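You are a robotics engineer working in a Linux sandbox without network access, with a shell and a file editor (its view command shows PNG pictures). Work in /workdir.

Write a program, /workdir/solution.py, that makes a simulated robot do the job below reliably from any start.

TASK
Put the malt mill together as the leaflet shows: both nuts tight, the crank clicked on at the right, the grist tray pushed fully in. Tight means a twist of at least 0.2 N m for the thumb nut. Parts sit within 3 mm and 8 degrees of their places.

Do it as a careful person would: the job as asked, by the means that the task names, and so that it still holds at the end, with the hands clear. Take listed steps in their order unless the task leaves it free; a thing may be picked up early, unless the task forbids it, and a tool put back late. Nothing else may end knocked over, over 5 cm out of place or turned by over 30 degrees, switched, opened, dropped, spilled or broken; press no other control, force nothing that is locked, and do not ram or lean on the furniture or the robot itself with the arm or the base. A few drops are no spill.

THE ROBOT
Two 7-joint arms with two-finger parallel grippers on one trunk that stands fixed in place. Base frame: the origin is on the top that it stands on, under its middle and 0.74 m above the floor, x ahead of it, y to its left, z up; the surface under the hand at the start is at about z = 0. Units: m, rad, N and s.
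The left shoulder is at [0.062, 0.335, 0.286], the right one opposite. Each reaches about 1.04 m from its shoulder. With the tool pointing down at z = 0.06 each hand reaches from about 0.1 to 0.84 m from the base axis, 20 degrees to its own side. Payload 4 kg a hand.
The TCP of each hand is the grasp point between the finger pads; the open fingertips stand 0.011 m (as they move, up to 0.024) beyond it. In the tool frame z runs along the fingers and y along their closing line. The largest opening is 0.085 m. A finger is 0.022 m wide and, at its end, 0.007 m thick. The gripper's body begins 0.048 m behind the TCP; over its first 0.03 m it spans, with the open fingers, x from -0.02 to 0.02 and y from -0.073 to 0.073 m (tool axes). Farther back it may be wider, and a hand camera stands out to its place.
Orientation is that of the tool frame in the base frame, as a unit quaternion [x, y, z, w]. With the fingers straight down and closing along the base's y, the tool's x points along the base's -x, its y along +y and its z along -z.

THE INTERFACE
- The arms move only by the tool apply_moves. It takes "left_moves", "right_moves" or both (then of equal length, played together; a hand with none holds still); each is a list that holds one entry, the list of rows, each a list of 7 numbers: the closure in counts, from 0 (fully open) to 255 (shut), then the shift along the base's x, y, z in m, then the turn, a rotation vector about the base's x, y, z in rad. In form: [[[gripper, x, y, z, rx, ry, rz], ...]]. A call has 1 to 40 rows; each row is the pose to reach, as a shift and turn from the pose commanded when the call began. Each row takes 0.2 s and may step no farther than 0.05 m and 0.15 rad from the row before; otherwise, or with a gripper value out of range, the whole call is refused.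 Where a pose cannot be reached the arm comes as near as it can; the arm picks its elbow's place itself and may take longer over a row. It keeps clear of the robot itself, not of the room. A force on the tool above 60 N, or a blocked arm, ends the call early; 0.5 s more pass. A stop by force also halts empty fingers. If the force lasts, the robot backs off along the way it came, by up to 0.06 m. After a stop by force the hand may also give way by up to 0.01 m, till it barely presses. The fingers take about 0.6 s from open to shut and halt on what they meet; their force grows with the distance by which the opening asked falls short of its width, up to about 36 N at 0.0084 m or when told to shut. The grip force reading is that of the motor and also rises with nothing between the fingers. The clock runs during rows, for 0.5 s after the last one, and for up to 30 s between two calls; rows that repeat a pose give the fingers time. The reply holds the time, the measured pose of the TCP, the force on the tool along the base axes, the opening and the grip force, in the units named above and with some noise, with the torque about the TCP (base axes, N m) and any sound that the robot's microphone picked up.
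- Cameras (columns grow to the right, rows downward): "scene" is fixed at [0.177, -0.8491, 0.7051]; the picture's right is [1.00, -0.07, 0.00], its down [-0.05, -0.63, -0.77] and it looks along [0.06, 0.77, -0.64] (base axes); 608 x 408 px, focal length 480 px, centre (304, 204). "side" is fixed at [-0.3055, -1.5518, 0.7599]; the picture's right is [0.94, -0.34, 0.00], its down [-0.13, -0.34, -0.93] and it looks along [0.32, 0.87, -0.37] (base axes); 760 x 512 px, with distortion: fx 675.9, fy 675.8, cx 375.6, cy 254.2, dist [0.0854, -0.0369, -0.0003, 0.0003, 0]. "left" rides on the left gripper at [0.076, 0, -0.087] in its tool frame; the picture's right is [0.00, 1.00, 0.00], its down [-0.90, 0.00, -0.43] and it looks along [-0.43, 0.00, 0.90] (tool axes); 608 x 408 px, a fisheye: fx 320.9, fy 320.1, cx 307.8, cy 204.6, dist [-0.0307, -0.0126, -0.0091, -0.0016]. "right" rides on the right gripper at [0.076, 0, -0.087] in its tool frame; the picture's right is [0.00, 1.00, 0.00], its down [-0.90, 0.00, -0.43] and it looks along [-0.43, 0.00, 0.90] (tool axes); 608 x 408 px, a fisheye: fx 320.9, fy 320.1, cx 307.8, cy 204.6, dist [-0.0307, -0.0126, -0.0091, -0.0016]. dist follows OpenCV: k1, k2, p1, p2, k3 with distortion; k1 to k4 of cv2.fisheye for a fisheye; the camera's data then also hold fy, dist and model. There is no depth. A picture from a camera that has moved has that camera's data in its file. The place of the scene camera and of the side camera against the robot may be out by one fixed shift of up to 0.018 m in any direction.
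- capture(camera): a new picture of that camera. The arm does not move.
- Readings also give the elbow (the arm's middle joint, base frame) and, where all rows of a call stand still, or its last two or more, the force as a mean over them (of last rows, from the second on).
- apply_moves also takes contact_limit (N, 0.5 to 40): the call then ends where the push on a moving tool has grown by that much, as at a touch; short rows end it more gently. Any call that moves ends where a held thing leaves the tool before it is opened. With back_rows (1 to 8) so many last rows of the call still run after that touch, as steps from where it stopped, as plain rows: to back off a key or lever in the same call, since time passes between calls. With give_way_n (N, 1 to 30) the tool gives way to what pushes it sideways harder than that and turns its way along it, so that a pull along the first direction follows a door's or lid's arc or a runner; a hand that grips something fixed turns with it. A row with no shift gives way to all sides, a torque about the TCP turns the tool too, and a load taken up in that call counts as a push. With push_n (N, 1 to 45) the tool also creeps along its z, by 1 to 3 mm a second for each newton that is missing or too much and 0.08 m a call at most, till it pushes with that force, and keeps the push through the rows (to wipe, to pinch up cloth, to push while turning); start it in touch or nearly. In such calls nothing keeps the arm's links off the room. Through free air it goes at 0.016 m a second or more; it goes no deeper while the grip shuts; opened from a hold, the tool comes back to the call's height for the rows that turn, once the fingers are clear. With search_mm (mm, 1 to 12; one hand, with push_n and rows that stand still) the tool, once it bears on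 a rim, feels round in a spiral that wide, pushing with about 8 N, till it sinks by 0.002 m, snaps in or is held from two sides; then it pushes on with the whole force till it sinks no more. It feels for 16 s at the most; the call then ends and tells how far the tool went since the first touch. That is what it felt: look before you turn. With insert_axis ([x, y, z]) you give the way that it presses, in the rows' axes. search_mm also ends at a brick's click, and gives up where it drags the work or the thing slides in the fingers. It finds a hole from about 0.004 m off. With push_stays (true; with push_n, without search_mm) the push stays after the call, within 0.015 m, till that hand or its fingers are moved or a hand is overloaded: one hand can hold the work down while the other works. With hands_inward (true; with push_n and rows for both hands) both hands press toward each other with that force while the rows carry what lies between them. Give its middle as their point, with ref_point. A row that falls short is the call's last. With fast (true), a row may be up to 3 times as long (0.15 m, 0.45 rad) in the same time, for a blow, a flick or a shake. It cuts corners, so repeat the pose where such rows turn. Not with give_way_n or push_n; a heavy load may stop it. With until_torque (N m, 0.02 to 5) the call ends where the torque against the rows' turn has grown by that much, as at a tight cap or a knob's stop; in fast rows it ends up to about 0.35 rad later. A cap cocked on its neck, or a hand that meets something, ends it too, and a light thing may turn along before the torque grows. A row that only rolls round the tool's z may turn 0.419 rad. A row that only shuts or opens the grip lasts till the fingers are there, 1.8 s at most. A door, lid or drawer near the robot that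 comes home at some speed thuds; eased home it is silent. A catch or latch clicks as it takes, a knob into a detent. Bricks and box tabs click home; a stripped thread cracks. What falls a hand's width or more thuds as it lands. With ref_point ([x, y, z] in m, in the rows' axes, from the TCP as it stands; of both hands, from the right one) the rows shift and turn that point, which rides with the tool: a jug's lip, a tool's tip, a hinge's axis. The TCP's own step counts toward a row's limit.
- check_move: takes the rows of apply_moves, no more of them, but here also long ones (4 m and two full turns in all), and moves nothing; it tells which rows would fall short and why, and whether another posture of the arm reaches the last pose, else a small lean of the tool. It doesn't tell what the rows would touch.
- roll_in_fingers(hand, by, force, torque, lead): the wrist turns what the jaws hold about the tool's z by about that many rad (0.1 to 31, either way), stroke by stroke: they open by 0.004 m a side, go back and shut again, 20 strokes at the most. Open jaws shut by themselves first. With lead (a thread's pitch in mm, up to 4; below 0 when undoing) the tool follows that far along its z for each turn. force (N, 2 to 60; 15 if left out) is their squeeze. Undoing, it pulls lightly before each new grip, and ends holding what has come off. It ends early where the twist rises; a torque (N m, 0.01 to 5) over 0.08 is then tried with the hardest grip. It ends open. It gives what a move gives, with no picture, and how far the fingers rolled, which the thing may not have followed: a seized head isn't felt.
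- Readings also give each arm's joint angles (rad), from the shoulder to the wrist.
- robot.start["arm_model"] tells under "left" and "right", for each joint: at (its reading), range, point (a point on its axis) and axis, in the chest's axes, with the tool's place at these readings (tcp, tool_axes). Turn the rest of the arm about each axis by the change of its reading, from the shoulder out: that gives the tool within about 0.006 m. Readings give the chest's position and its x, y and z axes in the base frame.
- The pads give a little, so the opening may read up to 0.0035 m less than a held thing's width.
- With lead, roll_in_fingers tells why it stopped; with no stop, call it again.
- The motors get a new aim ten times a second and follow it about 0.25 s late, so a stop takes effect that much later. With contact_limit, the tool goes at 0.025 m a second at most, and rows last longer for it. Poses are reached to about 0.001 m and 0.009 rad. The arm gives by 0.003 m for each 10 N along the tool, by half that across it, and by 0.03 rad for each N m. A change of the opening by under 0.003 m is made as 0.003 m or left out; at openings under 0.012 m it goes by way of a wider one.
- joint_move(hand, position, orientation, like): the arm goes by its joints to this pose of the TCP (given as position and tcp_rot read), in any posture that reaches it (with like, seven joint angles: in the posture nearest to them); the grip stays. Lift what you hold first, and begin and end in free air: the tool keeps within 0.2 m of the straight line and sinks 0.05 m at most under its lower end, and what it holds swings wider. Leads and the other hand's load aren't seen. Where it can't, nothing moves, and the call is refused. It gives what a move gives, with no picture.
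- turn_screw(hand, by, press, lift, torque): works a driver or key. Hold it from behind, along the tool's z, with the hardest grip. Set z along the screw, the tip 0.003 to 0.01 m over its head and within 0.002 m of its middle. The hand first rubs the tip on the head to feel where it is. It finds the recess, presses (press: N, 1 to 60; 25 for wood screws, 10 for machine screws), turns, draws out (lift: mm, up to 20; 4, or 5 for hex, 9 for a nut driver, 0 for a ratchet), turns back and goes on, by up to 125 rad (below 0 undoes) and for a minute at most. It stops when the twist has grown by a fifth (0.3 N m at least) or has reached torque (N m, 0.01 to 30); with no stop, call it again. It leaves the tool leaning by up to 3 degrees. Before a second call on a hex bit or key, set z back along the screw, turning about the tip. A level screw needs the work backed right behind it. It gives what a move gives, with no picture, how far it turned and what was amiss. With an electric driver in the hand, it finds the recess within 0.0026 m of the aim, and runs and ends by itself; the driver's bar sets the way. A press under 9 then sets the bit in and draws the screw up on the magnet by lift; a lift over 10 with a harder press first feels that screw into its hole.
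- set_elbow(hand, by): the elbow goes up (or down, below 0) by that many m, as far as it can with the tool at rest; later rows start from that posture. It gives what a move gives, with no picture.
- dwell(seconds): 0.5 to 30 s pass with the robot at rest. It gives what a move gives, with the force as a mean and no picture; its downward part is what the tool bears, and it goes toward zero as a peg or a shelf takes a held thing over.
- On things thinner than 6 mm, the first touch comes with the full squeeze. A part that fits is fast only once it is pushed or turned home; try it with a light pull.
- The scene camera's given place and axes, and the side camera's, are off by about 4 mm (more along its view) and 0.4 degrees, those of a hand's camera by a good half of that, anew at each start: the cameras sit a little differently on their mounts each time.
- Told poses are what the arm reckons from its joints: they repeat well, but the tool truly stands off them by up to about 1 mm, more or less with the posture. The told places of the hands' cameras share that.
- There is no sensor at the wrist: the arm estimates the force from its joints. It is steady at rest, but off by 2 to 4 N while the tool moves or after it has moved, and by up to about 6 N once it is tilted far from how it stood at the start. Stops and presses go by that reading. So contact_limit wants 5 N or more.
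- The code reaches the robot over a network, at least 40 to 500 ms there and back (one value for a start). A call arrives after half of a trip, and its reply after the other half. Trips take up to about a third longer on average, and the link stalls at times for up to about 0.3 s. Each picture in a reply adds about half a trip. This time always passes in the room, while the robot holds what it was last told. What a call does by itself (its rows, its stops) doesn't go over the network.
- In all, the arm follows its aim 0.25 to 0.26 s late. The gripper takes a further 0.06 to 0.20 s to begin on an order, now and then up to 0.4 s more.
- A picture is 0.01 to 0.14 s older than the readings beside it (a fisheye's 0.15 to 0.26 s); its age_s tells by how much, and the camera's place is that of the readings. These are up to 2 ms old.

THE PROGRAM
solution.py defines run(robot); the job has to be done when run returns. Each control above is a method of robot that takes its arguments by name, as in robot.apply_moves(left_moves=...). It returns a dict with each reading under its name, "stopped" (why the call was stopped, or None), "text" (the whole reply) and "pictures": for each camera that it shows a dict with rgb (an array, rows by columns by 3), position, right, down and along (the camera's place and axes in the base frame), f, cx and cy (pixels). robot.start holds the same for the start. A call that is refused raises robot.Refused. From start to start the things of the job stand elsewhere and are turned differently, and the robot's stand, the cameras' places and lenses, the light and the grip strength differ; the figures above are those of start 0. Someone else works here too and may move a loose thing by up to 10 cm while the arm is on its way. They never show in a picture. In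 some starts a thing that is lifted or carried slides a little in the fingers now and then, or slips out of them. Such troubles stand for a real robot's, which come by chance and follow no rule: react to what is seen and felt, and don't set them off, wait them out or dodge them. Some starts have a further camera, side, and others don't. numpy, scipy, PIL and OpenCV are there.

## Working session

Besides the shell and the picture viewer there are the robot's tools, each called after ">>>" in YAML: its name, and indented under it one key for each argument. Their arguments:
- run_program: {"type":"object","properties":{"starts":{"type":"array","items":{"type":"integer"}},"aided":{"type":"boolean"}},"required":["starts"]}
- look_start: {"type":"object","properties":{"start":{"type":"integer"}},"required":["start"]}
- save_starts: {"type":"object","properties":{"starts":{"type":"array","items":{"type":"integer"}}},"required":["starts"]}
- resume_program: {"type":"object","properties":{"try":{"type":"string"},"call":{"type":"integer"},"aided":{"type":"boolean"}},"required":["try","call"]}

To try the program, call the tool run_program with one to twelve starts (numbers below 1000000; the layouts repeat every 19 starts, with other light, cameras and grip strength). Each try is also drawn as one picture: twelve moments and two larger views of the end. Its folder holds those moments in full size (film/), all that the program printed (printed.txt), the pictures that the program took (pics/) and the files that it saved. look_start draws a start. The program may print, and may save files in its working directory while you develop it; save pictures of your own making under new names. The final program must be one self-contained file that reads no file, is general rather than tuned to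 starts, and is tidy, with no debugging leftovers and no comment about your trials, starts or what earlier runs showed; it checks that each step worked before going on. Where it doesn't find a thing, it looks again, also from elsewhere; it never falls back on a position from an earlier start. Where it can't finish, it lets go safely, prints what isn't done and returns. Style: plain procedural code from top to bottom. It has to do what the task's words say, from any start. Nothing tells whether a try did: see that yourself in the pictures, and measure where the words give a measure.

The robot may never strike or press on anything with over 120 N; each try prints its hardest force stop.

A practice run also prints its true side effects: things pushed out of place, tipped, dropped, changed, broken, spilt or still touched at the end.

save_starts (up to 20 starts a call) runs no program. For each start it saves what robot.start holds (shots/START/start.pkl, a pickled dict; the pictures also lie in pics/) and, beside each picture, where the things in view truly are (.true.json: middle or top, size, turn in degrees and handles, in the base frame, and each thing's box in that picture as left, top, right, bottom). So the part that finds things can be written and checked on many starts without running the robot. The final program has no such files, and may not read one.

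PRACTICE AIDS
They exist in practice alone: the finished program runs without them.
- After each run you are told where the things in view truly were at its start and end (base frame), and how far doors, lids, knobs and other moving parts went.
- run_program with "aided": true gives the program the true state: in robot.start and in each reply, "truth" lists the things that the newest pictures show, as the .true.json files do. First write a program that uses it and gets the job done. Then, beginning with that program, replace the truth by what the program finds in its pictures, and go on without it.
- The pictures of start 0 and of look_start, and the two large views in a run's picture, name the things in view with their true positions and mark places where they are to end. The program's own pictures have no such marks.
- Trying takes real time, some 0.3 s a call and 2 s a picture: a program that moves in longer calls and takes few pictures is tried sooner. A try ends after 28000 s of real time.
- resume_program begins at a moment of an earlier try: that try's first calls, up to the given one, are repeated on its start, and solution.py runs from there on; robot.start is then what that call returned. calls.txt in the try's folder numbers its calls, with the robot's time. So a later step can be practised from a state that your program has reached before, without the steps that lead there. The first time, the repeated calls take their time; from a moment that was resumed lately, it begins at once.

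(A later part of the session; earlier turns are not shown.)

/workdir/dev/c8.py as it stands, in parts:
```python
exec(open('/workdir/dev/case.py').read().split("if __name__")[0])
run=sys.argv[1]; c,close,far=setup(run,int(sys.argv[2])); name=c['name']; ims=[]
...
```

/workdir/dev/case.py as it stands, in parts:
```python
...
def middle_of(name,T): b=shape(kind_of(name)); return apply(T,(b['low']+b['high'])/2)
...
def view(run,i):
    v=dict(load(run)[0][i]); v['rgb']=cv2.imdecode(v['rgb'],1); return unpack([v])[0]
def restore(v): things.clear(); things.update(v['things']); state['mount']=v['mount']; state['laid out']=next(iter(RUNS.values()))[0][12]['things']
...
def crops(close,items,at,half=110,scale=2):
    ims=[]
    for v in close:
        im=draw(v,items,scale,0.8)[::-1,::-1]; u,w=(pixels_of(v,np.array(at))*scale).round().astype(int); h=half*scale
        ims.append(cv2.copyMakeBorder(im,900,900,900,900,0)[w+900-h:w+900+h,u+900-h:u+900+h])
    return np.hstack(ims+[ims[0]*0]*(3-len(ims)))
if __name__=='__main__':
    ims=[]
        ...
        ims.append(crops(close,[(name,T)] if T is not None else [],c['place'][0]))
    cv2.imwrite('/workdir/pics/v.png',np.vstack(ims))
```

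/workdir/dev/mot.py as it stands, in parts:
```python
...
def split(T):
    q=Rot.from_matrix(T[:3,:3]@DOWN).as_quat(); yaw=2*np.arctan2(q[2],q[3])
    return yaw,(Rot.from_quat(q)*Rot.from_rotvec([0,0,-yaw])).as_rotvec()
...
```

>>> run_program:
  starts: [138,139,140,141,142,143,144,145,146,147,148,149]

```text
start 138: the program ran to its end; ended at 893 s after 414 calls; force stops 0; side effects: none; picture: runs/031_start138/film.png
truly, at the start (base frame, m): fluted roller middle [0.446, -0.191, 0.023], turned 180.0 degrees; crush plate middle [0.265, -0.06, 0.032], turned -90.0 degrees; bearing cap middle [0.252, 0.063, 0.006], turned -64.0 degrees; bearing cap middle [0.309, 0.143, 0.006], turned 145.0 degrees; hopper middle [0.423, 0.394, 0.042], turned 118.0 degrees; finger guard middle [0.189, 0.316, 0.014], turned -46.0 degrees; grist tray middle [0.251, -0.206, 0.02], turned 106.0 degrees; thumb nut middle [0.303, 0.245, 0.007], turned 168.0 degrees; thumb nut middle [0.454, 0.174, 0.007], turned 70.0 degrees; crank middle [0.396, -0.046, 0.011], turned 8.0 degrees; drilled pipe middle [0.392, -0.394, 0.017], turned -90.0 degrees; leaflet middle [0.614, 0.128, 0.133], turned -90.0 degrees; stop end middle [0.27, -0.395, 0.019], turned -90.0 degrees; drilled pipe middle [0.392, -0.444, 0.017], turned -90.0 degrees
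truly, at the end (base frame, m): fluted roller middle [0.397, 0.06, 0.092], turned -180.0 degrees; crush plate middle [0.418, 0.07, 0.096], turned -90.0 degrees; bearing cap middle [0.397, 0.11, 0.104], turned 90.0 degrees; bearing cap middle [0.397, 0.03, 0.104], turned 90.0 degrees; hopper middle [0.418, 0.071, 0.152], turned -90.0 degrees; finger guard middle [0.419, 0.071, 0.188], turned -90.0 degrees; grist tray middle [0.385, 0.07, 0.024], turned -90.0 degrees; thumb nut middle [0.376, 0.11, 0.117], turned 121.0 degrees; thumb nut middle [0.376, 0.03, 0.117], turned -119.0 degrees; crank middle [0.396, -0.017, 0.062], turned 180.0 degrees; stop end middle [0.27, -0.495, 0.019], turned -90.0 degrees; stop end middle [0.27, -0.445, 0.019], turned -90.0 degrees; drilled pipe middle [0.392, -0.494, 0.017], turned -90.0 degrees; four-way tee middle [0.432, -0.67, 0.022], turned -90.0 degrees; stop end middle [0.27, -0.395, 0.019], turned -90.0 degrees; drilled pipe middle [0.392, -0.444, 0.017], turned -90.0 degrees
plate: it slipped out of the fingers
The mill is put together.

start 139: the program ran to its end; ended at 912 s after 434 calls; force stops 0; side effects: none; picture: runs/031_start139/film.png
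truly, at the start (base frame, m): fluted roller middle [0.446, -0.241, 0.023], turned 180.0 degrees; crush plate middle [0.265, -0.11, 0.032], turned -90.0 degrees; bearing cap middle [0.391, -0.129, 0.006], turned -102.0 degrees; bearing cap middle [0.147, 0.088, 0.006], turned 159.0 degrees; hopper middle [0.41, 0.218, 0.042], turned -73.0 degrees; finger guard middle [0.408, 0.375, 0.014], turned -80.0 degrees; grist tray middle [0.359, -0.335, 0.02], turned -15.0 degrees; thumb nut middle [0.311, 0.152, 0.007], turned -134.0 degrees; thumb nut middle [0.302, 0.07, 0.007], turned 68.0 degrees; crank middle [0.241, -0.231, 0.011], turned 1.0 degrees; drilled pipe middle [0.392, -0.444, 0.017], turned -90.0 degrees; leaflet middle [0.626, -0.03, 0.133], turned -93.0 degrees; drilled pipe middle [0.392, -0.494, 0.017], turned -90.0 degrees; stop end middle [0.27, -0.445, 0.019], turned -90.0 degrees; drilled pipe middle [0.392, -0.544, 0.017], turned -90.0 degrees; stop end middle [0.27, -0.495, 0.019], turned -90.0 degrees
truly, at the end (base frame, m): fluted roller middle [0.397, 0.01, 0.092], turned 180.0 degrees; crush plate middle [0.418, 0.02, 0.096], turned -90.0 degrees; bearing cap middle [0.397, -0.02, 0.104], turned -90.0 degrees; bearing cap middle [0.397, 0.06, 0.104], turned -90.0 degrees; hopper middle [0.419, 0.02, 0.152], turned 90.0 degrees; finger guard middle [0.418, 0.02, 0.188], turned 90.0 degrees; grist tray middle [0.385, 0.019, 0.024], turned -90.0 degrees; thumb nut middle [0.376, 0.06, 0.117], turned 179.0 degrees; thumb nut middle [0.376, -0.02, 0.117], turned 169.0 degrees; crank middle [0.396, -0.067, 0.062], turned 180.0 degrees; stop end middle [0.27, -0.545, 0.019], turned -90.0 degrees; stop end middle [0.27, -0.495, 0.019], turned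 -90.0 degrees; drilled pipe middle [0.392, -0.544, 0.017], turned -90.0 degrees; stop end middle [0.27, -0.445, 0.019], turned -90.0 degrees; drilled pipe middle [0.392, -0.494, 0.017], turned -90.0 degrees; drilled pipe middle [0.392, -0.444, 0.017], turned -90.0 degrees
crank: it does not click
The mill is put together.

start 140: the program ran to its end; ended at 1043 s after 460 calls; force stops 0; side effects: none; picture: runs/031_start140/film.png
truly, at the start (base frame, m): fluted roller middle [0.396, -0.241, 0.023], turned 180.0 degrees; crush plate middle [0.215, -0.11, 0.032], turned -90.0 degrees; bearing cap middle [0.161, 0.303, 0.006], turned -96.0 degrees; bearing cap middle [0.271, 0.142, 0.006], turned -167.0 degrees; hopper middle [0.491, 0.362, 0.042], turned -39.0 degrees; finger guard middle [0.159, 0.027, 0.014], turned -111.0 degrees; grist tray middle [0.174, -0.34, 0.02], turned -175.0 degrees; thumb nut middle [0.415, 0.131, 0.007], turned 142.0 degrees; thumb nut middle [0.339, 0.145, 0.007], turned -142.0 degrees; crank middle [0.313, -0.105, 0.011], turned 36.0 degrees; leaflet middle [0.578, 0.016, 0.133], turned -89.0 degrees
truly, at the end (base frame, m): fluted roller middle [0.347, 0.01, 0.092], turned 180.0 degrees; bearing cap middle [0.347, -0.02, 0.104], turned -90.0 degrees; bearing cap middle [0.347, 0.06, 0.104], turned -90.0 degrees; hopper middle [0.368, 0.02, 0.152], turned 91.0 degrees; finger guard middle [0.367, 0.021, 0.188], turned -89.0 degrees; grist tray middle [0.335, 0.019, 0.024], turned -90.0 degrees; thumb nut middle [0.326, -0.02, 0.117], turned -173.0 degrees; thumb nut middle [0.326, 0.06, 0.117], turned 172.0 degrees; crank middle [0.347, -0.067, 0.062], turned 1.0 degrees; stop end middle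 [0.22, -0.545, 0.019], turned -90.0 degrees; drilled pipe middle [0.342, -0.544, 0.017], turned -90.0 degrees; stop end middle [0.22, -0.495, 0.019], turned -90.0 degrees; drilled pipe middle [0.342, -0.494, 0.017], turned -90.0 degrees; stop end middle [0.22, -0.445, 0.019], turned -90.0 degrees; four-way tee middle [0.381, -0.72, 0.022], turned -90.0 degrees; drilled pipe middle [0.342, -0.444, 0.017], turned -90.0 degrees
roller: it slipped out of the fingers
nut 1: the fingers did not close on it as they should
The mill is put together.

start 141: the program ran to its end; ended at 853 s after 389 calls; force stops 0; side effects: none; picture: runs/031_start141/film.png
truly, at the start (base frame, m): fluted roller middle [0.346, -0.241, 0.023], turned 180.0 degrees; crush plate middle [0.165, -0.11, 0.032], turned -90.0 degrees; bearing cap middle [0.131, 0.016, 0.006], turned 71.0 degrees; bearing cap middle [0.263, -0.11, 0.006], turned 95.0 degrees; hopper middle [0.285, 0.32, 0.042], turned -179.0 degrees; finger guard middle [0.315, 0.213, 0.014], turned 175.0 degrees; grist tray middle [0.281, -0.366, 0.02], turned -92.0 degrees; thumb nut middle [0.191, 0.164, 0.007], turned 42.0 degrees; thumb nut middle [0.16, 0.078, 0.007], turned -142.0 degrees; crank middle [0.245, -0.218, 0.011], turned -21.0 degrees; leaflet middle [0.514, 0.001, 0.133], turned -91.0 degrees; drilled pipe middle [0.292, -0.444, 0.017], turned -90.0 degrees; drilled pipe middle [0.292, -0.494, 0.017], turned -90.0 degrees
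truly, at the end (base frame, m): fluted roller middle [0.297, 0.01, 0.092], turned 180.0 degrees; crush plate middle [0.318, 0.02, 0.096], turned -90.0 degrees; bearing cap middle [0.297, -0.02, 0.104], turned 90.0 degrees; bearing cap middle [0.297, 0.06, 0.104], turned 90.0 degrees; hopper middle [0.317, 0.02, 0.152], turned -90.0 degrees; finger guard middle [0.316, 0.021, 0.188], turned 90.0 degrees; grist tray middle [0.285, 0.02, 0.024], turned -91.0 degrees; thumb nut middle [0.276, -0.02, 0.117], turned -104.0 degrees; thumb nut middle [0.276, 0.06, 0.117], turned -37.0 degrees; crank middle [0.296, -0.067, 0.062], turned 180.0 degrees; drilled pipe middle [0.292, -0.544, 0.017], turned -90.0 degrees; stop end middle [0.17, -0.545, 0.019], turned -90.0 degrees; drilled pipe middle [0.292, -0.494, 0.017], turned -90.0 degrees; stop end middle [0.17, -0.495, 0.019], turned -90.0 degrees; four-way tee middle [0.331, -0.72, 0.022], turned -90.0 degrees; drilled pipe middle [0.292, -0.444, 0.017], turned -90.0 degrees
The mill is put together.

start 142: the program ran to its end; ended at 959 s after 386 calls; force stops 0; side effects: none; picture: runs/031_start142/film.png
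truly, at the start (base frame, m): fluted roller middle [0.446, -0.291, 0.023], turned 180.0 degrees; crush plate middle [0.265, -0.16, 0.032], turned -90.0 degrees; bearing cap middle [0.235, -0.083, 0.006], turned 97.0 degrees; bearing cap middle [0.27, 0.027, 0.006], turned 140.0 degrees; hopper middle [0.535, 0.266, 0.042], turned 122.0 degrees; finger guard middle [0.302, 0.311, 0.014], turned -65.0 degrees; grist tray middle [0.179, -0.356, 0.02], turned 148.0 degrees; thumb nut middle [0.271, 0.14, 0.007], turned 53.0 degrees; thumb nut middle [0.364, 0.093, 0.007], turned 84.0 degrees; crank middle [0.339, -0.22, 0.011], turned -12.0 degrees; leaflet middle [0.608, -0.089, 0.133], turned -86.0 degrees; drilled pipe middle [0.392, -0.494, 0.017], turned -90.0 degrees; drilled pipe middle [0.392, -0.544, 0.017], turned -90.0 degrees
truly, at the end (base frame, m): fluted roller middle [0.397, -0.041, 0.092], turned 180.0 degrees; crush plate middle [0.418, -0.03, 0.096], turned -90.0 degrees; bearing cap middle [0.397, 0.01, 0.104], turned 90.0 degrees; bearing cap middle [0.397, -0.07, 0.104], turned -90.0 degrees; hopper middle [0.418, -0.03, 0.152], turned -90.0 degrees; finger guard middle [0.419, -0.03, 0.188], turned -89.0 degrees; grist tray middle [0.385, -0.03, 0.024], turned -90.0 degrees; thumb nut middle [0.376, -0.07, 0.117], turned -138.0 degrees; thumb nut middle [0.376, 0.01, 0.117], turned 33.0 degrees; crank middle [0.396, -0.117, 0.062], turned 180.0 degrees; stop end middle [0.27, -0.595, 0.019], turned -90.0 degrees; stop end middle [0.27, -0.545, 0.019], turned -90.0 degrees; stop end middle [0.27, -0.495, 0.019], turned -90.0 degrees; drilled pipe middle [0.392, -0.594, 0.017], turned -90.0 degrees; drilled pipe middle [0.392, -0.544, 0.017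], turned -90.0 degrees; drilled pipe middle [0.392, -0.494, 0.017], turned -90.0 degrees
The mill is put together.

start 143: the program ran to its end; ended at 1120 s after 447 calls; force stops 0; side effects: none; picture: runs/031_start143/film.png
truly, at the start (base frame, m): fluted roller middle [0.396, -0.341, 0.023], turned 180.0 degrees; crush plate middle [0.215, -0.21, 0.032], turned -90.0 degrees; bearing cap middle [0.234, 0.322, 0.006], turned -8.0 degrees; bearing cap middle [0.284, -0.031, 0.006], turned 163.0 degrees; hopper middle [0.362, 0.167, 0.042], turned -106.0 degrees; finger guard middle [0.187, 0.09, 0.014], turned -93.0 degrees; grist tray middle [0.525, -0.379, 0.02], turned 172.0 degrees; thumb nut middle [0.403, 0.023, 0.007], turned 149.0 degrees; thumb nut middle [0.207, -0.079, 0.007], turned -155.0 degrees; crank middle [0.286, -0.314, 0.011], turned -39.0 degrees; leaflet middle [0.563, -0.045, 0.133], turned -95.0 degrees; drilled pipe middle [0.342, -0.544, 0.017], turned -90.0 degrees; stop end middle [0.22, -0.545, 0.019], turned -90.0 degrees; drilled pipe middle [0.342, -0.594, 0.017], turned -90.0 degrees
truly, at the end (base frame, m): fluted roller middle [0.347, -0.091, 0.092], turned 180.0 degrees; crush plate middle [0.368, -0.08, 0.096], turned -90.0 degrees; bearing cap middle [0.347, -0.04, 0.104], turned 90.0 degrees; bearing cap middle [0.347, -0.12, 0.104], turned 90.0 degrees; hopper middle [0.367, -0.08, 0.152], turned -90.0 degrees; finger guard middle [0.366, -0.08, 0.188], turned -90.0 degrees; grist tray middle [0.335, -0.08, 0.024], turned -91.0 degrees; thumb nut middle [0.326, -0.04, 0.117], turned 105.0 degrees; thumb nut middle [0.326, -0.12, 0.117], turned 161.0 degrees; crank middle [0.348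, -0.167, 0.062], turned 0.0 degrees; stop end middle [0.22, -0.595, 0.019], turned -90.0 degrees; stop end middle [0.22, -0.645, 0.019], turned -90.0 degrees; stop end middle [0.22, -0.545, 0.019], turned -90.0 degrees; drilled pipe middle [0.342, -0.594, 0.017], turned -90.0 degrees; drilled pipe middle [0.342, -0.644, 0.017], turned -90.0 degrees; drilled pipe middle [0.342, -0.544, 0.017], turned -90.0 degrees
cap 1: the fingers did not close on it as they should
The mill is put together.

start 144: the program ran to its end; ended at 1647 s after 623 calls; force stops 0; side effects: none; picture: runs/031_start144/film.png
truly, at the start (base frame, m): fluted roller middle [0.446, -0.291, 0.023], turned 180.0 degrees; crush plate middle [0.265, -0.16, 0.032], turned -90.0 degrees; bearing cap middle [0.266, -0.073, 0.006], turned 22.0 degrees; bearing cap middle [0.269, 0.329, 0.006], turned 95.0 degrees; hopper middle [0.544, 0.323, 0.042], turned -121.0 degrees; finger guard middle [0.298, 0.159, 0.014], turned -79.0 degrees; grist tray middle [0.328, -0.327, 0.02], turned 90.0 degrees; thumb nut middle [0.145, 0.135, 0.007], turned -45.0 degrees; thumb nut middle [0.144, -0.012, 0.007], turned 174.0 degrees; crank middle [0.355, -0.144, 0.011], turned 20.0 degrees; leaflet middle [0.613, -0.055, 0.133], turned -91.0 degrees; drilled pipe middle [0.392, -0.494, 0.017], turned -90.0 degrees; drilled pipe middle [0.392, -0.544, 0.017], turned -90.0 degrees; stop end middle [0.27, -0.495, 0.019], turned -90.0 degrees; drilled pipe middle [0.392, -0.594, 0.017], turned -90.0 degrees; stop end middle [0.27, -0.545, 0.019], turned -90.0 degrees
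truly, at the end (base frame, m): fluted roller middle [0.397, -0.042, 0.092], turned -180.0 degrees; crush plate middle [0.141, -0.121, 0.003], turned -83.0 degrees; bearing cap middle [0.266, -0.073, 0.006], turned 22.0 degrees; bearing cap middle [0.269, 0.329, 0.006], turned 95.0 degrees; hopper middle [0.544, 0.323, 0.042], turned -121.0 degrees; finger guard middle [0.298, 0.159, 0.014], turned -79.0 degrees; grist tray middle [0.328, -0.327, 0.02], turned 90.0 degrees; thumb nut middle [0.145, 0.135, 0.007], turned -45.0 degrees; thumb nut middle [0.144, -0.012, 0.007], turned 174.0 degrees; crank middle [0.355, -0.144, 0.011], turned 20.0 degrees; stop end middle [0.27, -0.595, 0.019], turned -90.0 degrees; stop end middle [0.27, -0.545, 0.019], turned -90.0 degrees; stop end middle [0.27, -0.495, 0.019], turned -90.0 degrees; drilled pipe middle [0.392, -0.594, 0.017], turned -90.0 degrees; drilled pipe middle [0.392, -0.544, 0.017], turned -90.0 degrees; drilled pipe middle [0.392, -0.494, 0.017], turned -90.0 degrees
plate: the left hand was stopped on its way (stopped in row 4 (left hand): the held thing left the tool; the commanded pose is now the measured one)
plate: it slipped out of the fingers
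plate: the fingers did not close on it as they should
plate: the fingers met something on their way down
plate: it is not where it was
plate: the fingers met something on their way down
plate: the fingers met something on their way down
plate: it does not go in
Not done (the plate could not be put on): plate, cap 1, cap 2, nut 1, nut 2, hopper, guard, crank, tray

start 145: the program ran to its end; ended at 938 s after 381 calls; force stops 0; side effects: none; picture: runs/031_start145/film.png
truly, at the start (base frame, m): fluted roller middle [0.396, -0.241, 0.023], turned 180.0 degrees; crush plate middle [0.215, -0.11, 0.032], turned -90.0 degrees; bearing cap middle [0.084, 0.175, 0.006], turned -137.0 degrees; bearing cap middle [0.241, 0.038, 0.006], turned -96.0 degrees; hopper middle [0.443, 0.32, 0.042], turned 137.0 degrees; finger guard middle [0.284, 0.382, 0.014], turned -176.0 degrees; grist tray middle [0.301, -0.335, 0.02], turned 85.0 degrees; thumb nut middle [0.263, 0.225, 0.007], turned 105.0 degrees; thumb nut middle [0.394, 0.167, 0.007], turned -13.0 degrees; crank middle [0.224, -0.226, 0.011], turned -16.0 degrees; leaflet middle [0.557, -0.045, 0.133], turned -89.0 degrees
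truly, at the end (base frame, m): fluted roller middle [0.347, 0.01, 0.092], turned 180.0 degrees; crush plate middle [0.368, 0.019, 0.096], turned -90.0 degrees; bearing cap middle [0.347, -0.02, 0.104], turned -91.0 degrees; bearing cap middle [0.347, 0.06, 0.104], turned -90.0 degrees; hopper middle [0.368, 0.02, 0.152], turned 90.0 degrees; finger guard middle [0.367, 0.02, 0.188], turned 90.0 degrees; grist tray middle [0.335, 0.021, 0.024], turned -90.0 degrees; thumb nut middle [0.326, 0.06, 0.117], turned 64.0 degrees; thumb nut middle [0.326, -0.02, 0.117], turned 160.0 degrees; crank middle [0.347, -0.067, 0.062], turned 1.0 degrees; stop end middle [0.22, -0.545, 0.019], turned -90.0 degrees; drilled pipe middle [0.342, -0.544, 0.017], turned -90.0 degrees; stop end middle [0.22, -0.495, 0.019], turned -90.0 degrees; drilled pipe middle [0.342, -0.494, 0.017], turned -90.0 degrees; stop end middle [0.22, -0.445, 0.019], turned -90.0 degrees; four-way tee middle [0.381, -0.72, 0.022], turned -90.0 degrees
The mill is put together.

start 146: the program ran to its end; ended at 1642 s after 760 calls; force stops 0; side effects: none; picture: runs/031_start146/film.png
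truly, at the start (base frame, m): fluted roller middle [0.446, -0.291, 0.023], turned 180.0 degrees; crush plate middle [0.265, -0.16, 0.032], turned -90.0 degrees; bearing cap middle [0.293, 0.076, 0.006], turned 155.0 degrees; bearing cap middle [0.143, -0.015, 0.006], turned -150.0 degrees; hopper middle [0.433, 0.32, 0.042], turned 111.0 degrees; finger guard middle [0.165, 0.217, 0.014], turned 165.0 degrees; grist tray middle [0.321, -0.404, 0.02], turned -175.0 degrees; thumb nut middle [0.325, 0.166, 0.007], turned -10.0 degrees; thumb nut middle [0.43, 0.098, 0.007], turned 105.0 degrees; crank middle [0.233, -0.274, 0.011], turned 31.0 degrees; leaflet middle [0.622, 0.036, 0.133], turned -88.0 degrees
truly, at the end (base frame, m): fluted roller middle [0.397, -0.04, 0.092], turned 180.0 degrees; crush plate middle [0.418, -0.03, 0.096], turned -90.0 degrees; bearing cap middle [0.397, 0.009, 0.104], turned -90.0 degrees; bearing cap middle [0.397, -0.07, 0.104], turned 90.0 degrees; hopper middle [0.418, -0.03, 0.152], turned -90.0 degrees; finger guard middle [0.418, -0.031, 0.188], turned 89.0 degrees; grist tray middle [0.385, -0.03, 0.024], turned -90.0 degrees; thumb nut middle [0.376, -0.07, 0.117], turned -55.0 degrees; thumb nut middle [0.376, 0.01, 0.117], turned 62.0 degrees; crank middle [0.396, -0.117, 0.062], turned 179.0 degrees; stop end middle [0.27, -0.595, 0.019], turned -90.0 degrees; stop end middle [0.27, -0.545, 0.019], turned -90.0 degrees; stop end middle [0.27, -0.495, 0.019], turned -90.0 degrees; drilled pipe middle [0.392, -0.594, 0.017], turned -90.0 degrees; drilled pipe middle [0.392, -0.544, 0.017], turned -90.0 degrees; drilled pipe middle [0.392, -0.494, 0.017], turned -90.0 degrees
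roller: it slipped out of the fingers
roller: it slipped out of the fingers
cap 2: it slipped out of the fingers
hopper: it slipped out of the fingers
crank: it slipped out of the fingers
tray: it slipped out of the fingers
tray: the fingers did not close on it as they should
tray: it slipped out of the fingers
The mill is put together.

start 147: the program ran to its end; ended at 1069 s after 456 calls; force stops 0; side effects: none; picture: runs/031_start147/film.png
truly, at the start (base frame, m): fluted roller middle [0.446, -0.191, 0.023], turned 180.0 degrees; crush plate middle [0.265, -0.06, 0.032], turned -90.0 degrees; bearing cap middle [0.275, 0.093, 0.006], turned 23.0 degrees; bearing cap middle [0.443, -0.067, 0.006], turned -149.0 degrees; hopper middle [0.544, 0.43, 0.042], turned 8.0 degrees; finger guard middle [0.118, 0.158, 0.014], turned -162.0 degrees; grist tray middle [0.247, -0.301, 0.02], turned 147.0 degrees; thumb nut middle [0.321, 0.282, 0.007], turned 83.0 degrees; thumb nut middle [0.347, 0.209, 0.007], turned -58.0 degrees; crank middle [0.324, -0.162, 0.011], turned 17.0 degrees; leaflet middle [0.626, 0.052, 0.133], turned -92.0 degrees; drilled pipe middle [0.392, -0.394, 0.017], turned -90.0 degrees; stop end middle [0.27, -0.395, 0.019], turned -90.0 degrees; drilled pipe middle [0.392, -0.444, 0.017], turned -90.0 degrees; stop end middle [0.27, -0.445, 0.019], turned -90.0 degrees
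truly, at the end (base frame, m): fluted roller middle [0.397, 0.06, 0.092], turned 180.0 degrees; crush plate middle [0.418, 0.069, 0.096], turned 90.0 degrees; bearing cap middle [0.397, 0.029, 0.104], turned 90.0 degrees; bearing cap middle [0.397, 0.11, 0.104], turned 90.0 degrees; hopper middle [0.418, 0.07, 0.152], turned 90.0 degrees; finger guard middle [0.418, 0.071, 0.188], turned -90.0 degrees; grist tray middle [0.386, 0.07, 0.024], turned -90.0 degrees; thumb nut middle [0.376, 0.03, 0.117], turned 27.0 degrees; thumb nut middle [0.376, 0.11, 0.117], turned -160.0 degrees; crank middle [0.396, -0.017, 0.062], turned 179.0 degrees; stop end middle [0.27, -0.495, 0.019], turned -90.0 degrees; stop end middle [0.27, -0.445, 0.019], turned -90.0 degrees; drilled pipe middle [0.392, -0.494, 0.017], turned -90.0 degrees; four-way tee middle [0.431, -0.67, 0.022], turned -90.0 degrees; stop end middle [0.27, -0.395, 0.019], turned -90.0 degrees; drilled pipe middle [0.392, -0.444, 0.017], turned -90.0 degrees
nut 1: it slipped out of the fingers
guard: it slipped out of the fingers
The mill is put together.

start 148: the program ran to its end; ended at 1112 s after 487 calls; force stops 0; side effects: none; picture: runs/031_start148/film.png
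truly, at the start (base frame, m): fluted roller middle [0.446, -0.191, 0.023], turned 180.0 degrees; crush plate middle [0.265, -0.06, 0.032], turned -90.0 degrees; bearing cap middle [0.288, 0.092, 0.006], turned 1.0 degrees; bearing cap middle [0.346, 0.184, 0.006], turned 110.0 degrees; hopper middle [0.489, 0.426, 0.042], turned 31.0 degrees; finger guard middle [0.313, 0.342, 0.014], turned 20.0 degrees; grist tray middle [0.267, -0.223, 0.02], turned -132.0 degrees; thumb nut middle [0.173, 0.253, 0.007], turned 86.0 degrees; thumb nut middle [0.123, 0.141, 0.007], turned 27.0 degrees; crank middle [0.36, -0.111, 0.011], turned 4.0 degrees; leaflet middle [0.587, 0.105, 0.133], turned -94.0 degrees; drilled pipe middle [0.392, -0.394, 0.017], turned -90.0 degrees
truly, at the end (base frame, m): fluted roller middle [0.397, 0.06, 0.092], turned 180.0 degrees; bearing cap middle [0.397, 0.03, 0.104], turned -89.0 degrees; bearing cap middle [0.397, 0.11, 0.104], turned -90.0 degrees; hopper middle [0.418, 0.07, 0.152], turned 90.0 degrees; finger guard middle [0.418, 0.07, 0.188], turned -90.0 degrees; grist tray middle [0.385, 0.07, 0.024], turned -90.0 degrees; thumb nut middle [0.376, 0.03, 0.117], turned 41.0 degrees; thumb nut middle [0.376, 0.11, 0.117], turned 153.0 degrees; crank middle [0.397, -0.017, 0.062], turned 1.0 degrees; stop end middle [0.27, -0.495, 0.019], turned -90.0 degrees; stop end middle [0.27, -0.445, 0.019], turned -90.0 degrees; drilled pipe middle [0.392, -0.494, 0.017], turned -90.0 degrees; four-way tee middle [0.431, -0.67, 0.022], turned -90.0 degrees; stop end middle [0.27, -0.395, 0.019], turned -90.0 degrees; drilled pipe middle [0.392, -0.444, 0.017], turned -90.0 degrees; elbow middle [0.301, -0.839, 0.013], turned -90.0 degrees
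roller: it slipped out of the fingers
roller: it slipped out of the fingers
nut 1: it slipped out of the fingers
The mill is put together.

start 149: the program ran to its end; ended at 2147 s after 1023 calls; force stops 0; side effects: none; picture: runs/031_start149/film.png
truly, at the start (base frame, m): fluted roller middle [0.446, -0.291, 0.023], turned 180.0 degrees; crush plate middle [0.265, -0.16, 0.032], turned -90.0 degrees; bearing cap middle [0.484, 0.178, 0.006], turned 84.0 degrees; bearing cap middle [0.231, -0.085, 0.006], turned 4.0 degrees; hopper middle [0.339, 0.288, 0.042], turned -4.0 degrees; finger guard middle [0.203, 0.104, 0.014], turned -7.0 degrees; grist tray middle [0.203, -0.382, 0.02], turned -85.0 degrees; thumb nut middle [0.277, 0.022, 0.007], turned -57.0 degrees; thumb nut middle [0.302, -0.037, 0.007], turned 0.0 degrees; crank middle [0.297, -0.273, 0.011], turned 5.0 degrees; leaflet middle [0.591, -0.118, 0.133], turned -87.0 degrees; drilled pipe middle [0.392, -0.494, 0.017], turned -90.0 degrees; drilled pipe middle [0.392, -0.544, 0.017], turned -90.0 degrees; stop end middle [0.27, -0.495, 0.019], turned -90.0 degrees
truly, at the end (base frame, m): fluted roller middle [0.397, -0.04, 0.092], turned 180.0 degrees; crush plate middle [0.418, -0.03, 0.096], turned -90.0 degrees; bearing cap middle [0.397, -0.07, 0.104], turned -90.0 degrees; bearing cap middle [0.397, 0.01, 0.104], turned 90.0 degrees; hopper middle [0.418, -0.03, 0.152], turned 90.0 degrees; finger guard middle [0.418, -0.029, 0.188], turned 91.0 degrees; grist tray middle [0.385, -0.031, 0.024], turned 90.0 degrees; thumb nut middle [0.376, 0.01, 0.117], turned -107.0 degrees; thumb nut middle [0.376, -0.07, 0.117], turned 120.0 degrees; crank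 middle [0.395, -0.117, 0.062], turned 180.0 degrees; stop end middle [0.27, -0.595, 0.019], turned -90.0 degrees; stop end middle [0.27, -0.545, 0.019], turned -90.0 degrees; stop end middle [0.27, -0.495, 0.019], turned -90.0 degrees; drilled pipe middle [0.392, -0.594, 0.017], turned -90.0 degrees; drilled pipe middle [0.392, -0.544, 0.017], turned -90.0 degrees; drilled pipe middle [0.392, -0.494, 0.017], turned -90.0 degrees
cap 2: it slipped out of the fingers
nut 2: it slipped out of the fingers
nut 2: it slipped out of the fingers
nut 2: it does not sit on its seat
nut 2: it slipped out of the fingers
nut 2: it slipped out of the fingers
nut 2: it slipped out of the fingers
tray: it slipped out of the fingers
The mill is put together.
```

View /workdir/runs/031_start149/film.png

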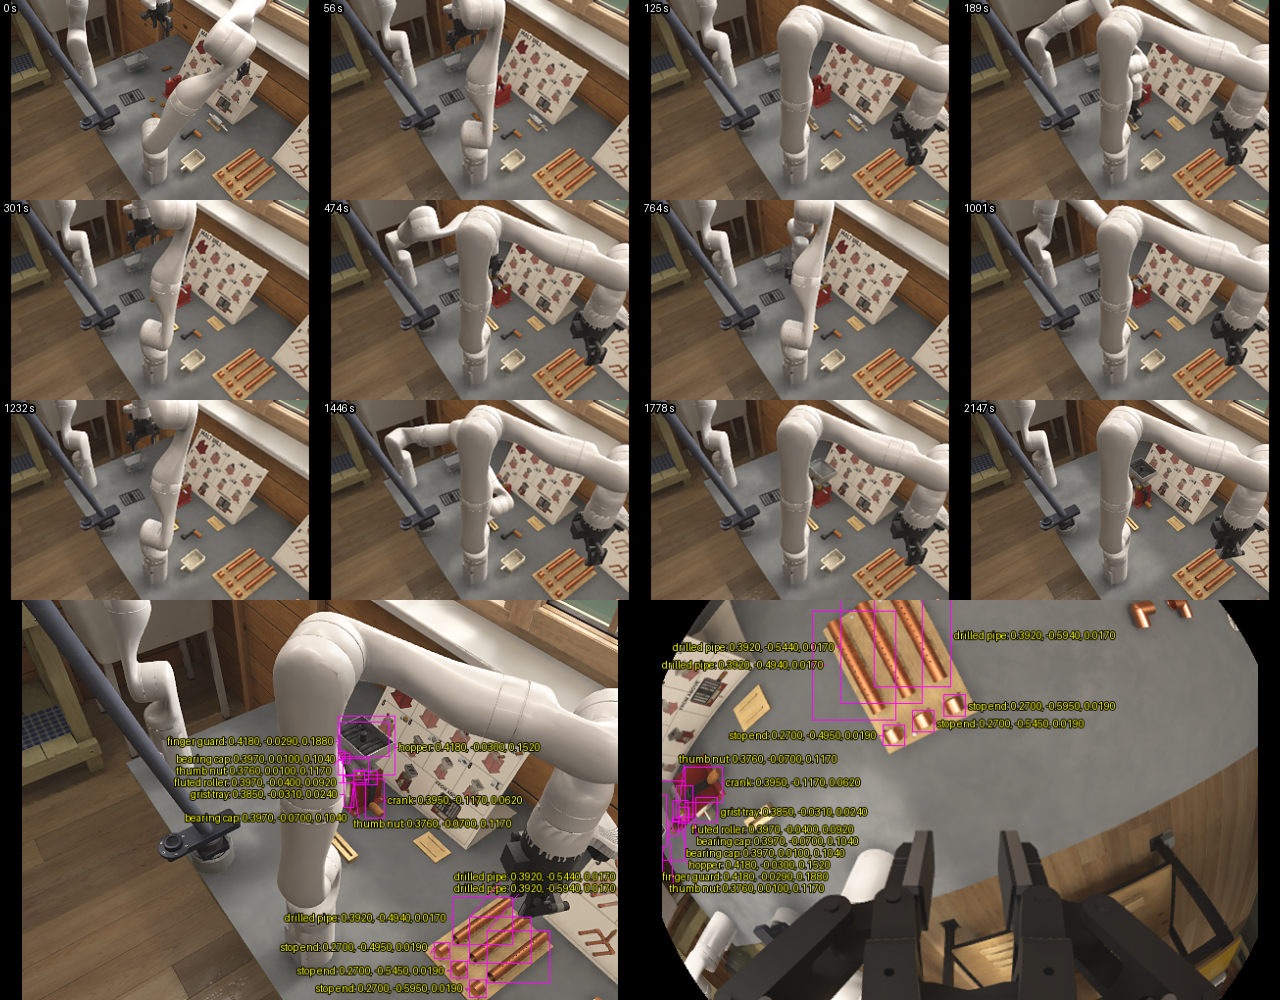

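```bash
cd /workdir; sed -n '/lower_in plate/,$p' runs/031_start144/log.txt | cut -c1-190 | grep -v "fit frame" | head -120
```

```text
persist t187.8 lower_in plate
  take t187.8 plate
  choose plate of 2 cpu 1.9 checks 2 ('left', 'lean', 0, 0, 'to', '(418.4,-31.0,68.0)', 0)
  pick t200.5 plate left cost 0.0 w40
    fit plate v[15] b0.67 d(0.4,-0.8,0.0) r(0.0,0.0,0.3) at(265.2,-161.0,4.0)
    apply t220.7 l p(265.7,-160.8,68.8) F[-0.5, 0.3, 1.1] w58.5 q[ 0.8  0.9 -0.7  1.5  0.7  1.   1.5] {} 
    width 0.04 grip 33.7
  bring t224.8 left
    fit plate v[16] b0.60 d(3.7,0.5,1.1) r(-0.4,0.0,-0.2) at(414.9,-30.6,111.5)
    fit plate v[17] b0.55 d(-0.1,0.2,0.2) r(-0.1,0.0,0.1) at(418.3,-31.1,113.0)
    apply t240.5 l p(424.7,-32.5,170.2) F[-0.8, 1.7, -1.7] w40.0 q[ 0.3  0.8 -0.8  1.5  0.6  1.2  1.9] {} touch
    apply t258.1 l p(423.3,-29.6,166.7) F[2.1, 0.1, 6.3] w40.0 q[ 0.3  0.7 -0.8  1.5  0.6  1.1  1.9] {'the left tool went since the first touch': [-0.0007, 0.0028, -0.0032]} 
       ['the left tool went since the first touch: [-0.0007, 0.0028, -0.0032]']
  bring t259.5 left
    apply t261.2 l p(422.1,-30.9,186.4) F[-1.1, 0.0, 0.8] w21.5 q[ 0.3  0.7 -0.8  1.4  0.6  1.2  1.9] {} stopped in row 4 (left hand): the held thing left the tool; the commanded pose is now
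PRINT plate: the left hand was stopped on its way (stopped in row 4 (left hand): the held thing left the tool; the commanded pose is now the measured one)
  free_hand t261.2
  put_aside t261.2 left
  set_down t261.2 left
  bring t261.2 left
PRINT plate: it slipped out of the fingers
  free_hand t266.6
  find_again t286.3 plate
    suspects [18, 19, 20, 21, 22, 23] ['(264,-159,28)', '(447,-276,3)', '(427,-38,36)', '(397,-31,90)']
    closely [24, 25, 26] (264,-159,28) 0.15 ('(266,-162,32)', 0) cpu 6
    closely [27, 28, 29] (447,-276,3) 0.18 ('(431,-279,36)', 109) cpu 5
    closely [30, 31, 32] (427,-38,36) 0.22 ('(411,-31,53)', 87) cpu 7
    closely [33, 34, 35] (397,-31,90) 0.26 ('(423,-35,101)', 8) cpu 20
    truth []
  take t435.7 plate
  choose plate of 2 cpu 1.6 checks 2 ('right', 'lean', 18, 11, 'to', '(418.4,-31.0,68.0)', 0)
  pick t435.7 plate right cost 0.4 w40
    fit plate v[36] b0.37 d(0.6,4.6,0.0) r(-0.0,0.0,-0.5) at(421.3,-33.7,73.3)
    apply t475.4 r p(432.3,-24.5,142.5) F[-0.4, 2.2, 3.4] w58.8 q[ 0.2  1.  -1.   1.3  0.6  1.5  2. ] {} 
PRINT plate: the fingers did not close on it as they should
  free_hand t477.2
  find_again t495.1 plate
    suspects [37, 38, 39, 40, 41, 42] ['(264,-159,28)', '(424,-37,36)', '(447,-276,3)', '(397,-31,90)']
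    closely [43, 44, 45] (264,-159,28) 0.16 ('(264,-162,44)', 177) cpu 6
    closely [46, 47, 48] (424,-37,36) 0.13 ('(418,-36,36)', 90) cpu 6
    closely [49, 50, 51] (447,-276,3) 0.18 ('(432,-280,36)', 106) cpu 6
    closely [52, 53, 54] (397,-31,90) 0.27 ('(424,-34,102)', 7) cpu 19
    truth []
  take t655.3 plate
  choose plate of 2 cpu 0.9 checks 2 ('right', 'lean', 7, 0, 'to', '(418.4,-31.0,68.0)', 0)
  pick t655.3 plate right cost 0.4 w40
    fit plate v[55] b0.27 d(-5.5,0.6,0.0) r(-0.0,-0.0,-0.4) at(415.8,-35.9,74.3)
    apply t693.3 r p(422.3,-30.7,145.6) F[1.1, 0.5, 6.1] w58.5 q[ 0.2  0.8 -0.8  1.5  0.5  1.2  2. ] {} 
PRINT plate: the fingers met something on their way down
  free_hand t693.3
  find_again t710.3 plate
    suspects [56, 57, 58, 59, 60, 61] ['(264,-160,28)', '(425,-25,36)', '(446,-276,3)', '(397,-31,90)']
    closely [62, 63, 64] (264,-160,28) 0.16 ('(266,-160,32)', 0) cpu 7
    closely [65, 66, 67] (425,-25,36) 0.14 ('(427,-30,60)', 86) cpu 7
    closely [68, 69, 70] (446,-276,3) 0.16 ('(430,-281,34)', 106) cpu 6
    closely [71, 72, 73] (397,-31,90) 0.28 ('(424,-34,102)', 6) cpu 21
    truth []
  take t872.2 plate
  choose plate of 2 cpu 0.9 checks 2 ('right', 'lean', 6, 0, 'to', '(418.4,-31.0,68.0)', 0)
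  pick t872.2 plate right cost 0.4 w40
    fit plate v[74] b0.23 d(-5.9,-0.3,0.0) r(-0.0,-0.0,0.3) at(415.8,-36.3,73.9)
PRINT plate: it is not where it was
  free_hand t903.9
  find_again t917.9 plate
    suspects [75, 76, 77, 78, 79, 80] ['(264,-159,28)', '(424,-39,36)', '(446,-276,3)', '(397,-31,90)']
    closely [81, 82, 83] (264,-159,28) 0.13 ('(255,-161,30)', 27) cpu 6
    closely [84, 85, 86] (424,-39,36) 0.09 ('(423,-26,51)', 89) cpu 5
    closely [87, 88, 89] (446,-276,3) 0.19 ('(431,-279,37)', 109) cpu 6
    closely [90, 91, 92] (397,-31,90) 0.28 ('(424,-35,101)', 7) cpu 18
    truth []
  take t1075.5 plate
  choose plate of 2 cpu 0.9 checks 2 ('right', 'lean', 7, 0, 'to', '(418.4,-31.0,68.0)', 0)
  pick t1075.5 plate right cost 0.4 w40
    fit plate v[93] b0.29 d(-6.1,0.6,0.0) r(-0.0,0.0,-0.6) at(415.2,-37.0,73.9)
    apply t1113.3 r p(422.0,-28.5,145.4) F[-1.8, 0.9, 7.0] w59.2 q[ 0.2  0.8 -0.9  1.5  0.6  1.2  1.9] {} 
PRINT plate: the fingers met something on their way down
  free_hand t1113.3
  find_again t1129.9 plate
    suspects [94, 95, 96, 97, 98, 99] ['(264,-159,28)', '(429,-32,36)', '(447,-276,3)', '(397,-31,90)']
    closely [100, 101, 102] (264,-159,28) 0.16 ('(266,-159,32)', 0) cpu 5
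    closely [103, 104, 105] (429,-32,36) 0.04 ('(457,-23,28)', 180) cpu 6
    closely [106, 107, 108] (447,-276,3) 0.18 ('(431,-279,35)', 110) cpu 6
    closely [109, 110, 111] (397,-31,90) 0.24 ('(424,-37,105)', 10) cpu 19
    truth []
  take t1288.7 plate
  choose plate of 2 cpu 1.4 checks 2 ('right', 'lean', 18, 11, 'to', '(418.4,-31.0,68.0)', 0)
  pick t1288.7 plate right cost 0.0 w40
    fit plate v[112] b0.37 d(4.0,1.8,0.0) r(0.0,0.0,1.4) at(425.9,-39.2,77.7)
    apply t1327.0 r p(435.3,-29.0,145.4) F[0.7, 1.0, 9.0] w58.8 q[ 0.3  0.9 -0.8  1.3  0.5  1.5  2.1] {} 
PRINT plate: the fingers met something on their way down
  free_hand t1327.0
  find_again t1344.3 plate
    suspects [113, 114, 115, 116, 117, 118] ['(423,-34,36)', '(264,-159,28)', '(446,-276,3)', '(397,-31,90)']
    closely [119, 120, 121] (423,-34,36) 0.0 ('(415,-33,28)', 180) cpu 6
    closely [122, 123, 124] (264,-159,28) 0.18 ('(266,-158,32)', 0) cpu 5
    closely [125, 126, 127] (446,-276,3) 0.24 ('(431,-279,35)', 109) cpu 6
    closely [128, 129, 130] (397,-31,90) 0.27 ('(425,-33,116)', 5) cpu 17
    truth []
  take t1503.9 plate
  choose plate of 2 cpu 0.7 checks 2 ('right', 'lean', 5, 0, 'to', '(418.4,-31.0,68.0)', 0)
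  pick t1503.9 plate right cost 0.0 w40
    fit plate v[131] b0.35 d(-3.5,0.9,0.0) r(-0.0,0.0,-5.7) at(420.0,-34.4,88.4)
    apply t1539.5 r p(424.0,-30.4,152.8) F[-0.7, -2.2, 1.5] w58.1 q[ 0.2  0.8 -0.9  1.5  0.6  1.2  1.8] {} 
    width 0.0403 grip 33.9
  bring t1543.9 right
    fit plate v[132] b0.32 d(-0.2,0.4,-2.6) r(-0.2,-0.2,-0.4) at(418.7,-30.5,115.2)
    apply t1553.7 r p(417.6,-29.7,157.3) F[0.0, -0.6, 1.8] w40.3 q[ 0.2  0.7 -0.9  1.6  0.6  1.1  1.9] {} touch
    apply t1565.5 r p(420.6,-39.4,155.8) F[1.8, 1.2, 10.4] w40.3 q[ 0.1  0.7 -0.9  1.7  0.6  1.1  1.9] {'the right tool went since the first touch': [0.0031, -0.0094, -0.0014]} 
       ['the right tool went since the first touch: [0.0031, -0.0094, -0.0014]']
  bring t1567.4 right
    fit plate v[133] b0.37 d(-1.2,0.3,-0.6) r(-0.2,-0.3,-0.2) at(419.6,-31.1,113.4)
    apply t1576.7 r p(417.7,-30.6,155.5) F[2.0, -0.2, -0.4] w40.3 q[ 0.2  0.7 -0.9  1.6  0.6  1.1  1.9] {} touch
    apply t1594.3 r p(417.1,-29.7,153.7) F[-3.3, -7.2, 6.8] w40.3 q[ 0.2  0.7 -0.9  1.6  0.6  1.1  1.9] {'the right tool went since the first touch': [-0.0003, 0.0003, -0.0016]} 
       ['the right tool went since the first touch: [-0.0003, 0.0003, -0.0016]']
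  bring t1596.3 right
    fit plate v[134] b0.37 d(-0.1,-0.1,-1.4) r(0.2,0.7,-0.1) at(419.0,-29.6,114.9)
    apply t1602.6 r p(415.6,-31.1,156.0) F[-0.9, 1.2, 0.7] w40.3 q[ 0.2  0.7 -0.9  1.7  0.6  1.1  1.9] {} touch
    apply t1614.4 r p(416.0,-39.9,154.2) F[2.5, 1.8, 6.2] w40.3 q[ 0.1  0.7 -0.9  1.7  0.6  1.1  1.9] {'the right tool went since the first touch': [0.0009, -0.0092, -0.0004]} 
       ['the right tool went since the first touch: [0.0009, -0.0092, -0.0004]']
PRINT plate: it does not go in
```

```bash
cd /workdir; cat > dev/vw.py <<'E'
# vw.py run name ids... : views with their logged fits of that thing
exec(open('/workdir/dev/case.py').read().split("if __name__")[0])
run,name=sys.argv[1:3]; ims=[]; half=int(os.environ.get('H',100))
for i in sys.argv[3:]:
    v=view(run,int(i)); restore(v); fs=[f for f in v['fits'] if f[0]==name]
    T=fs[-1][2] if fs else things.get(name,things['frame'])
    im=crops([v],[(name,T)] if fs and not os.environ.get('NO') else [],middle_of(name,T),half,2)[:,:4*half]
    ims.append(cv2.putText(im.copy(),i,(5,20),0,0.7,(255,255,255),2))
n=max(1,1200//(4*half)); ims+=[ims[0]*0]*(-len(ims)%n)
cv2.imwrite('/workdir/pics/v.png',np.vstack([np.hstack(ims[i:i+n]) for i in range(0,len(ims),n)]))
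E
python3 dev/vw.py 031_start144 plate 16 17 36 33 34 35 132 133 134
```

```text
(no output)
```

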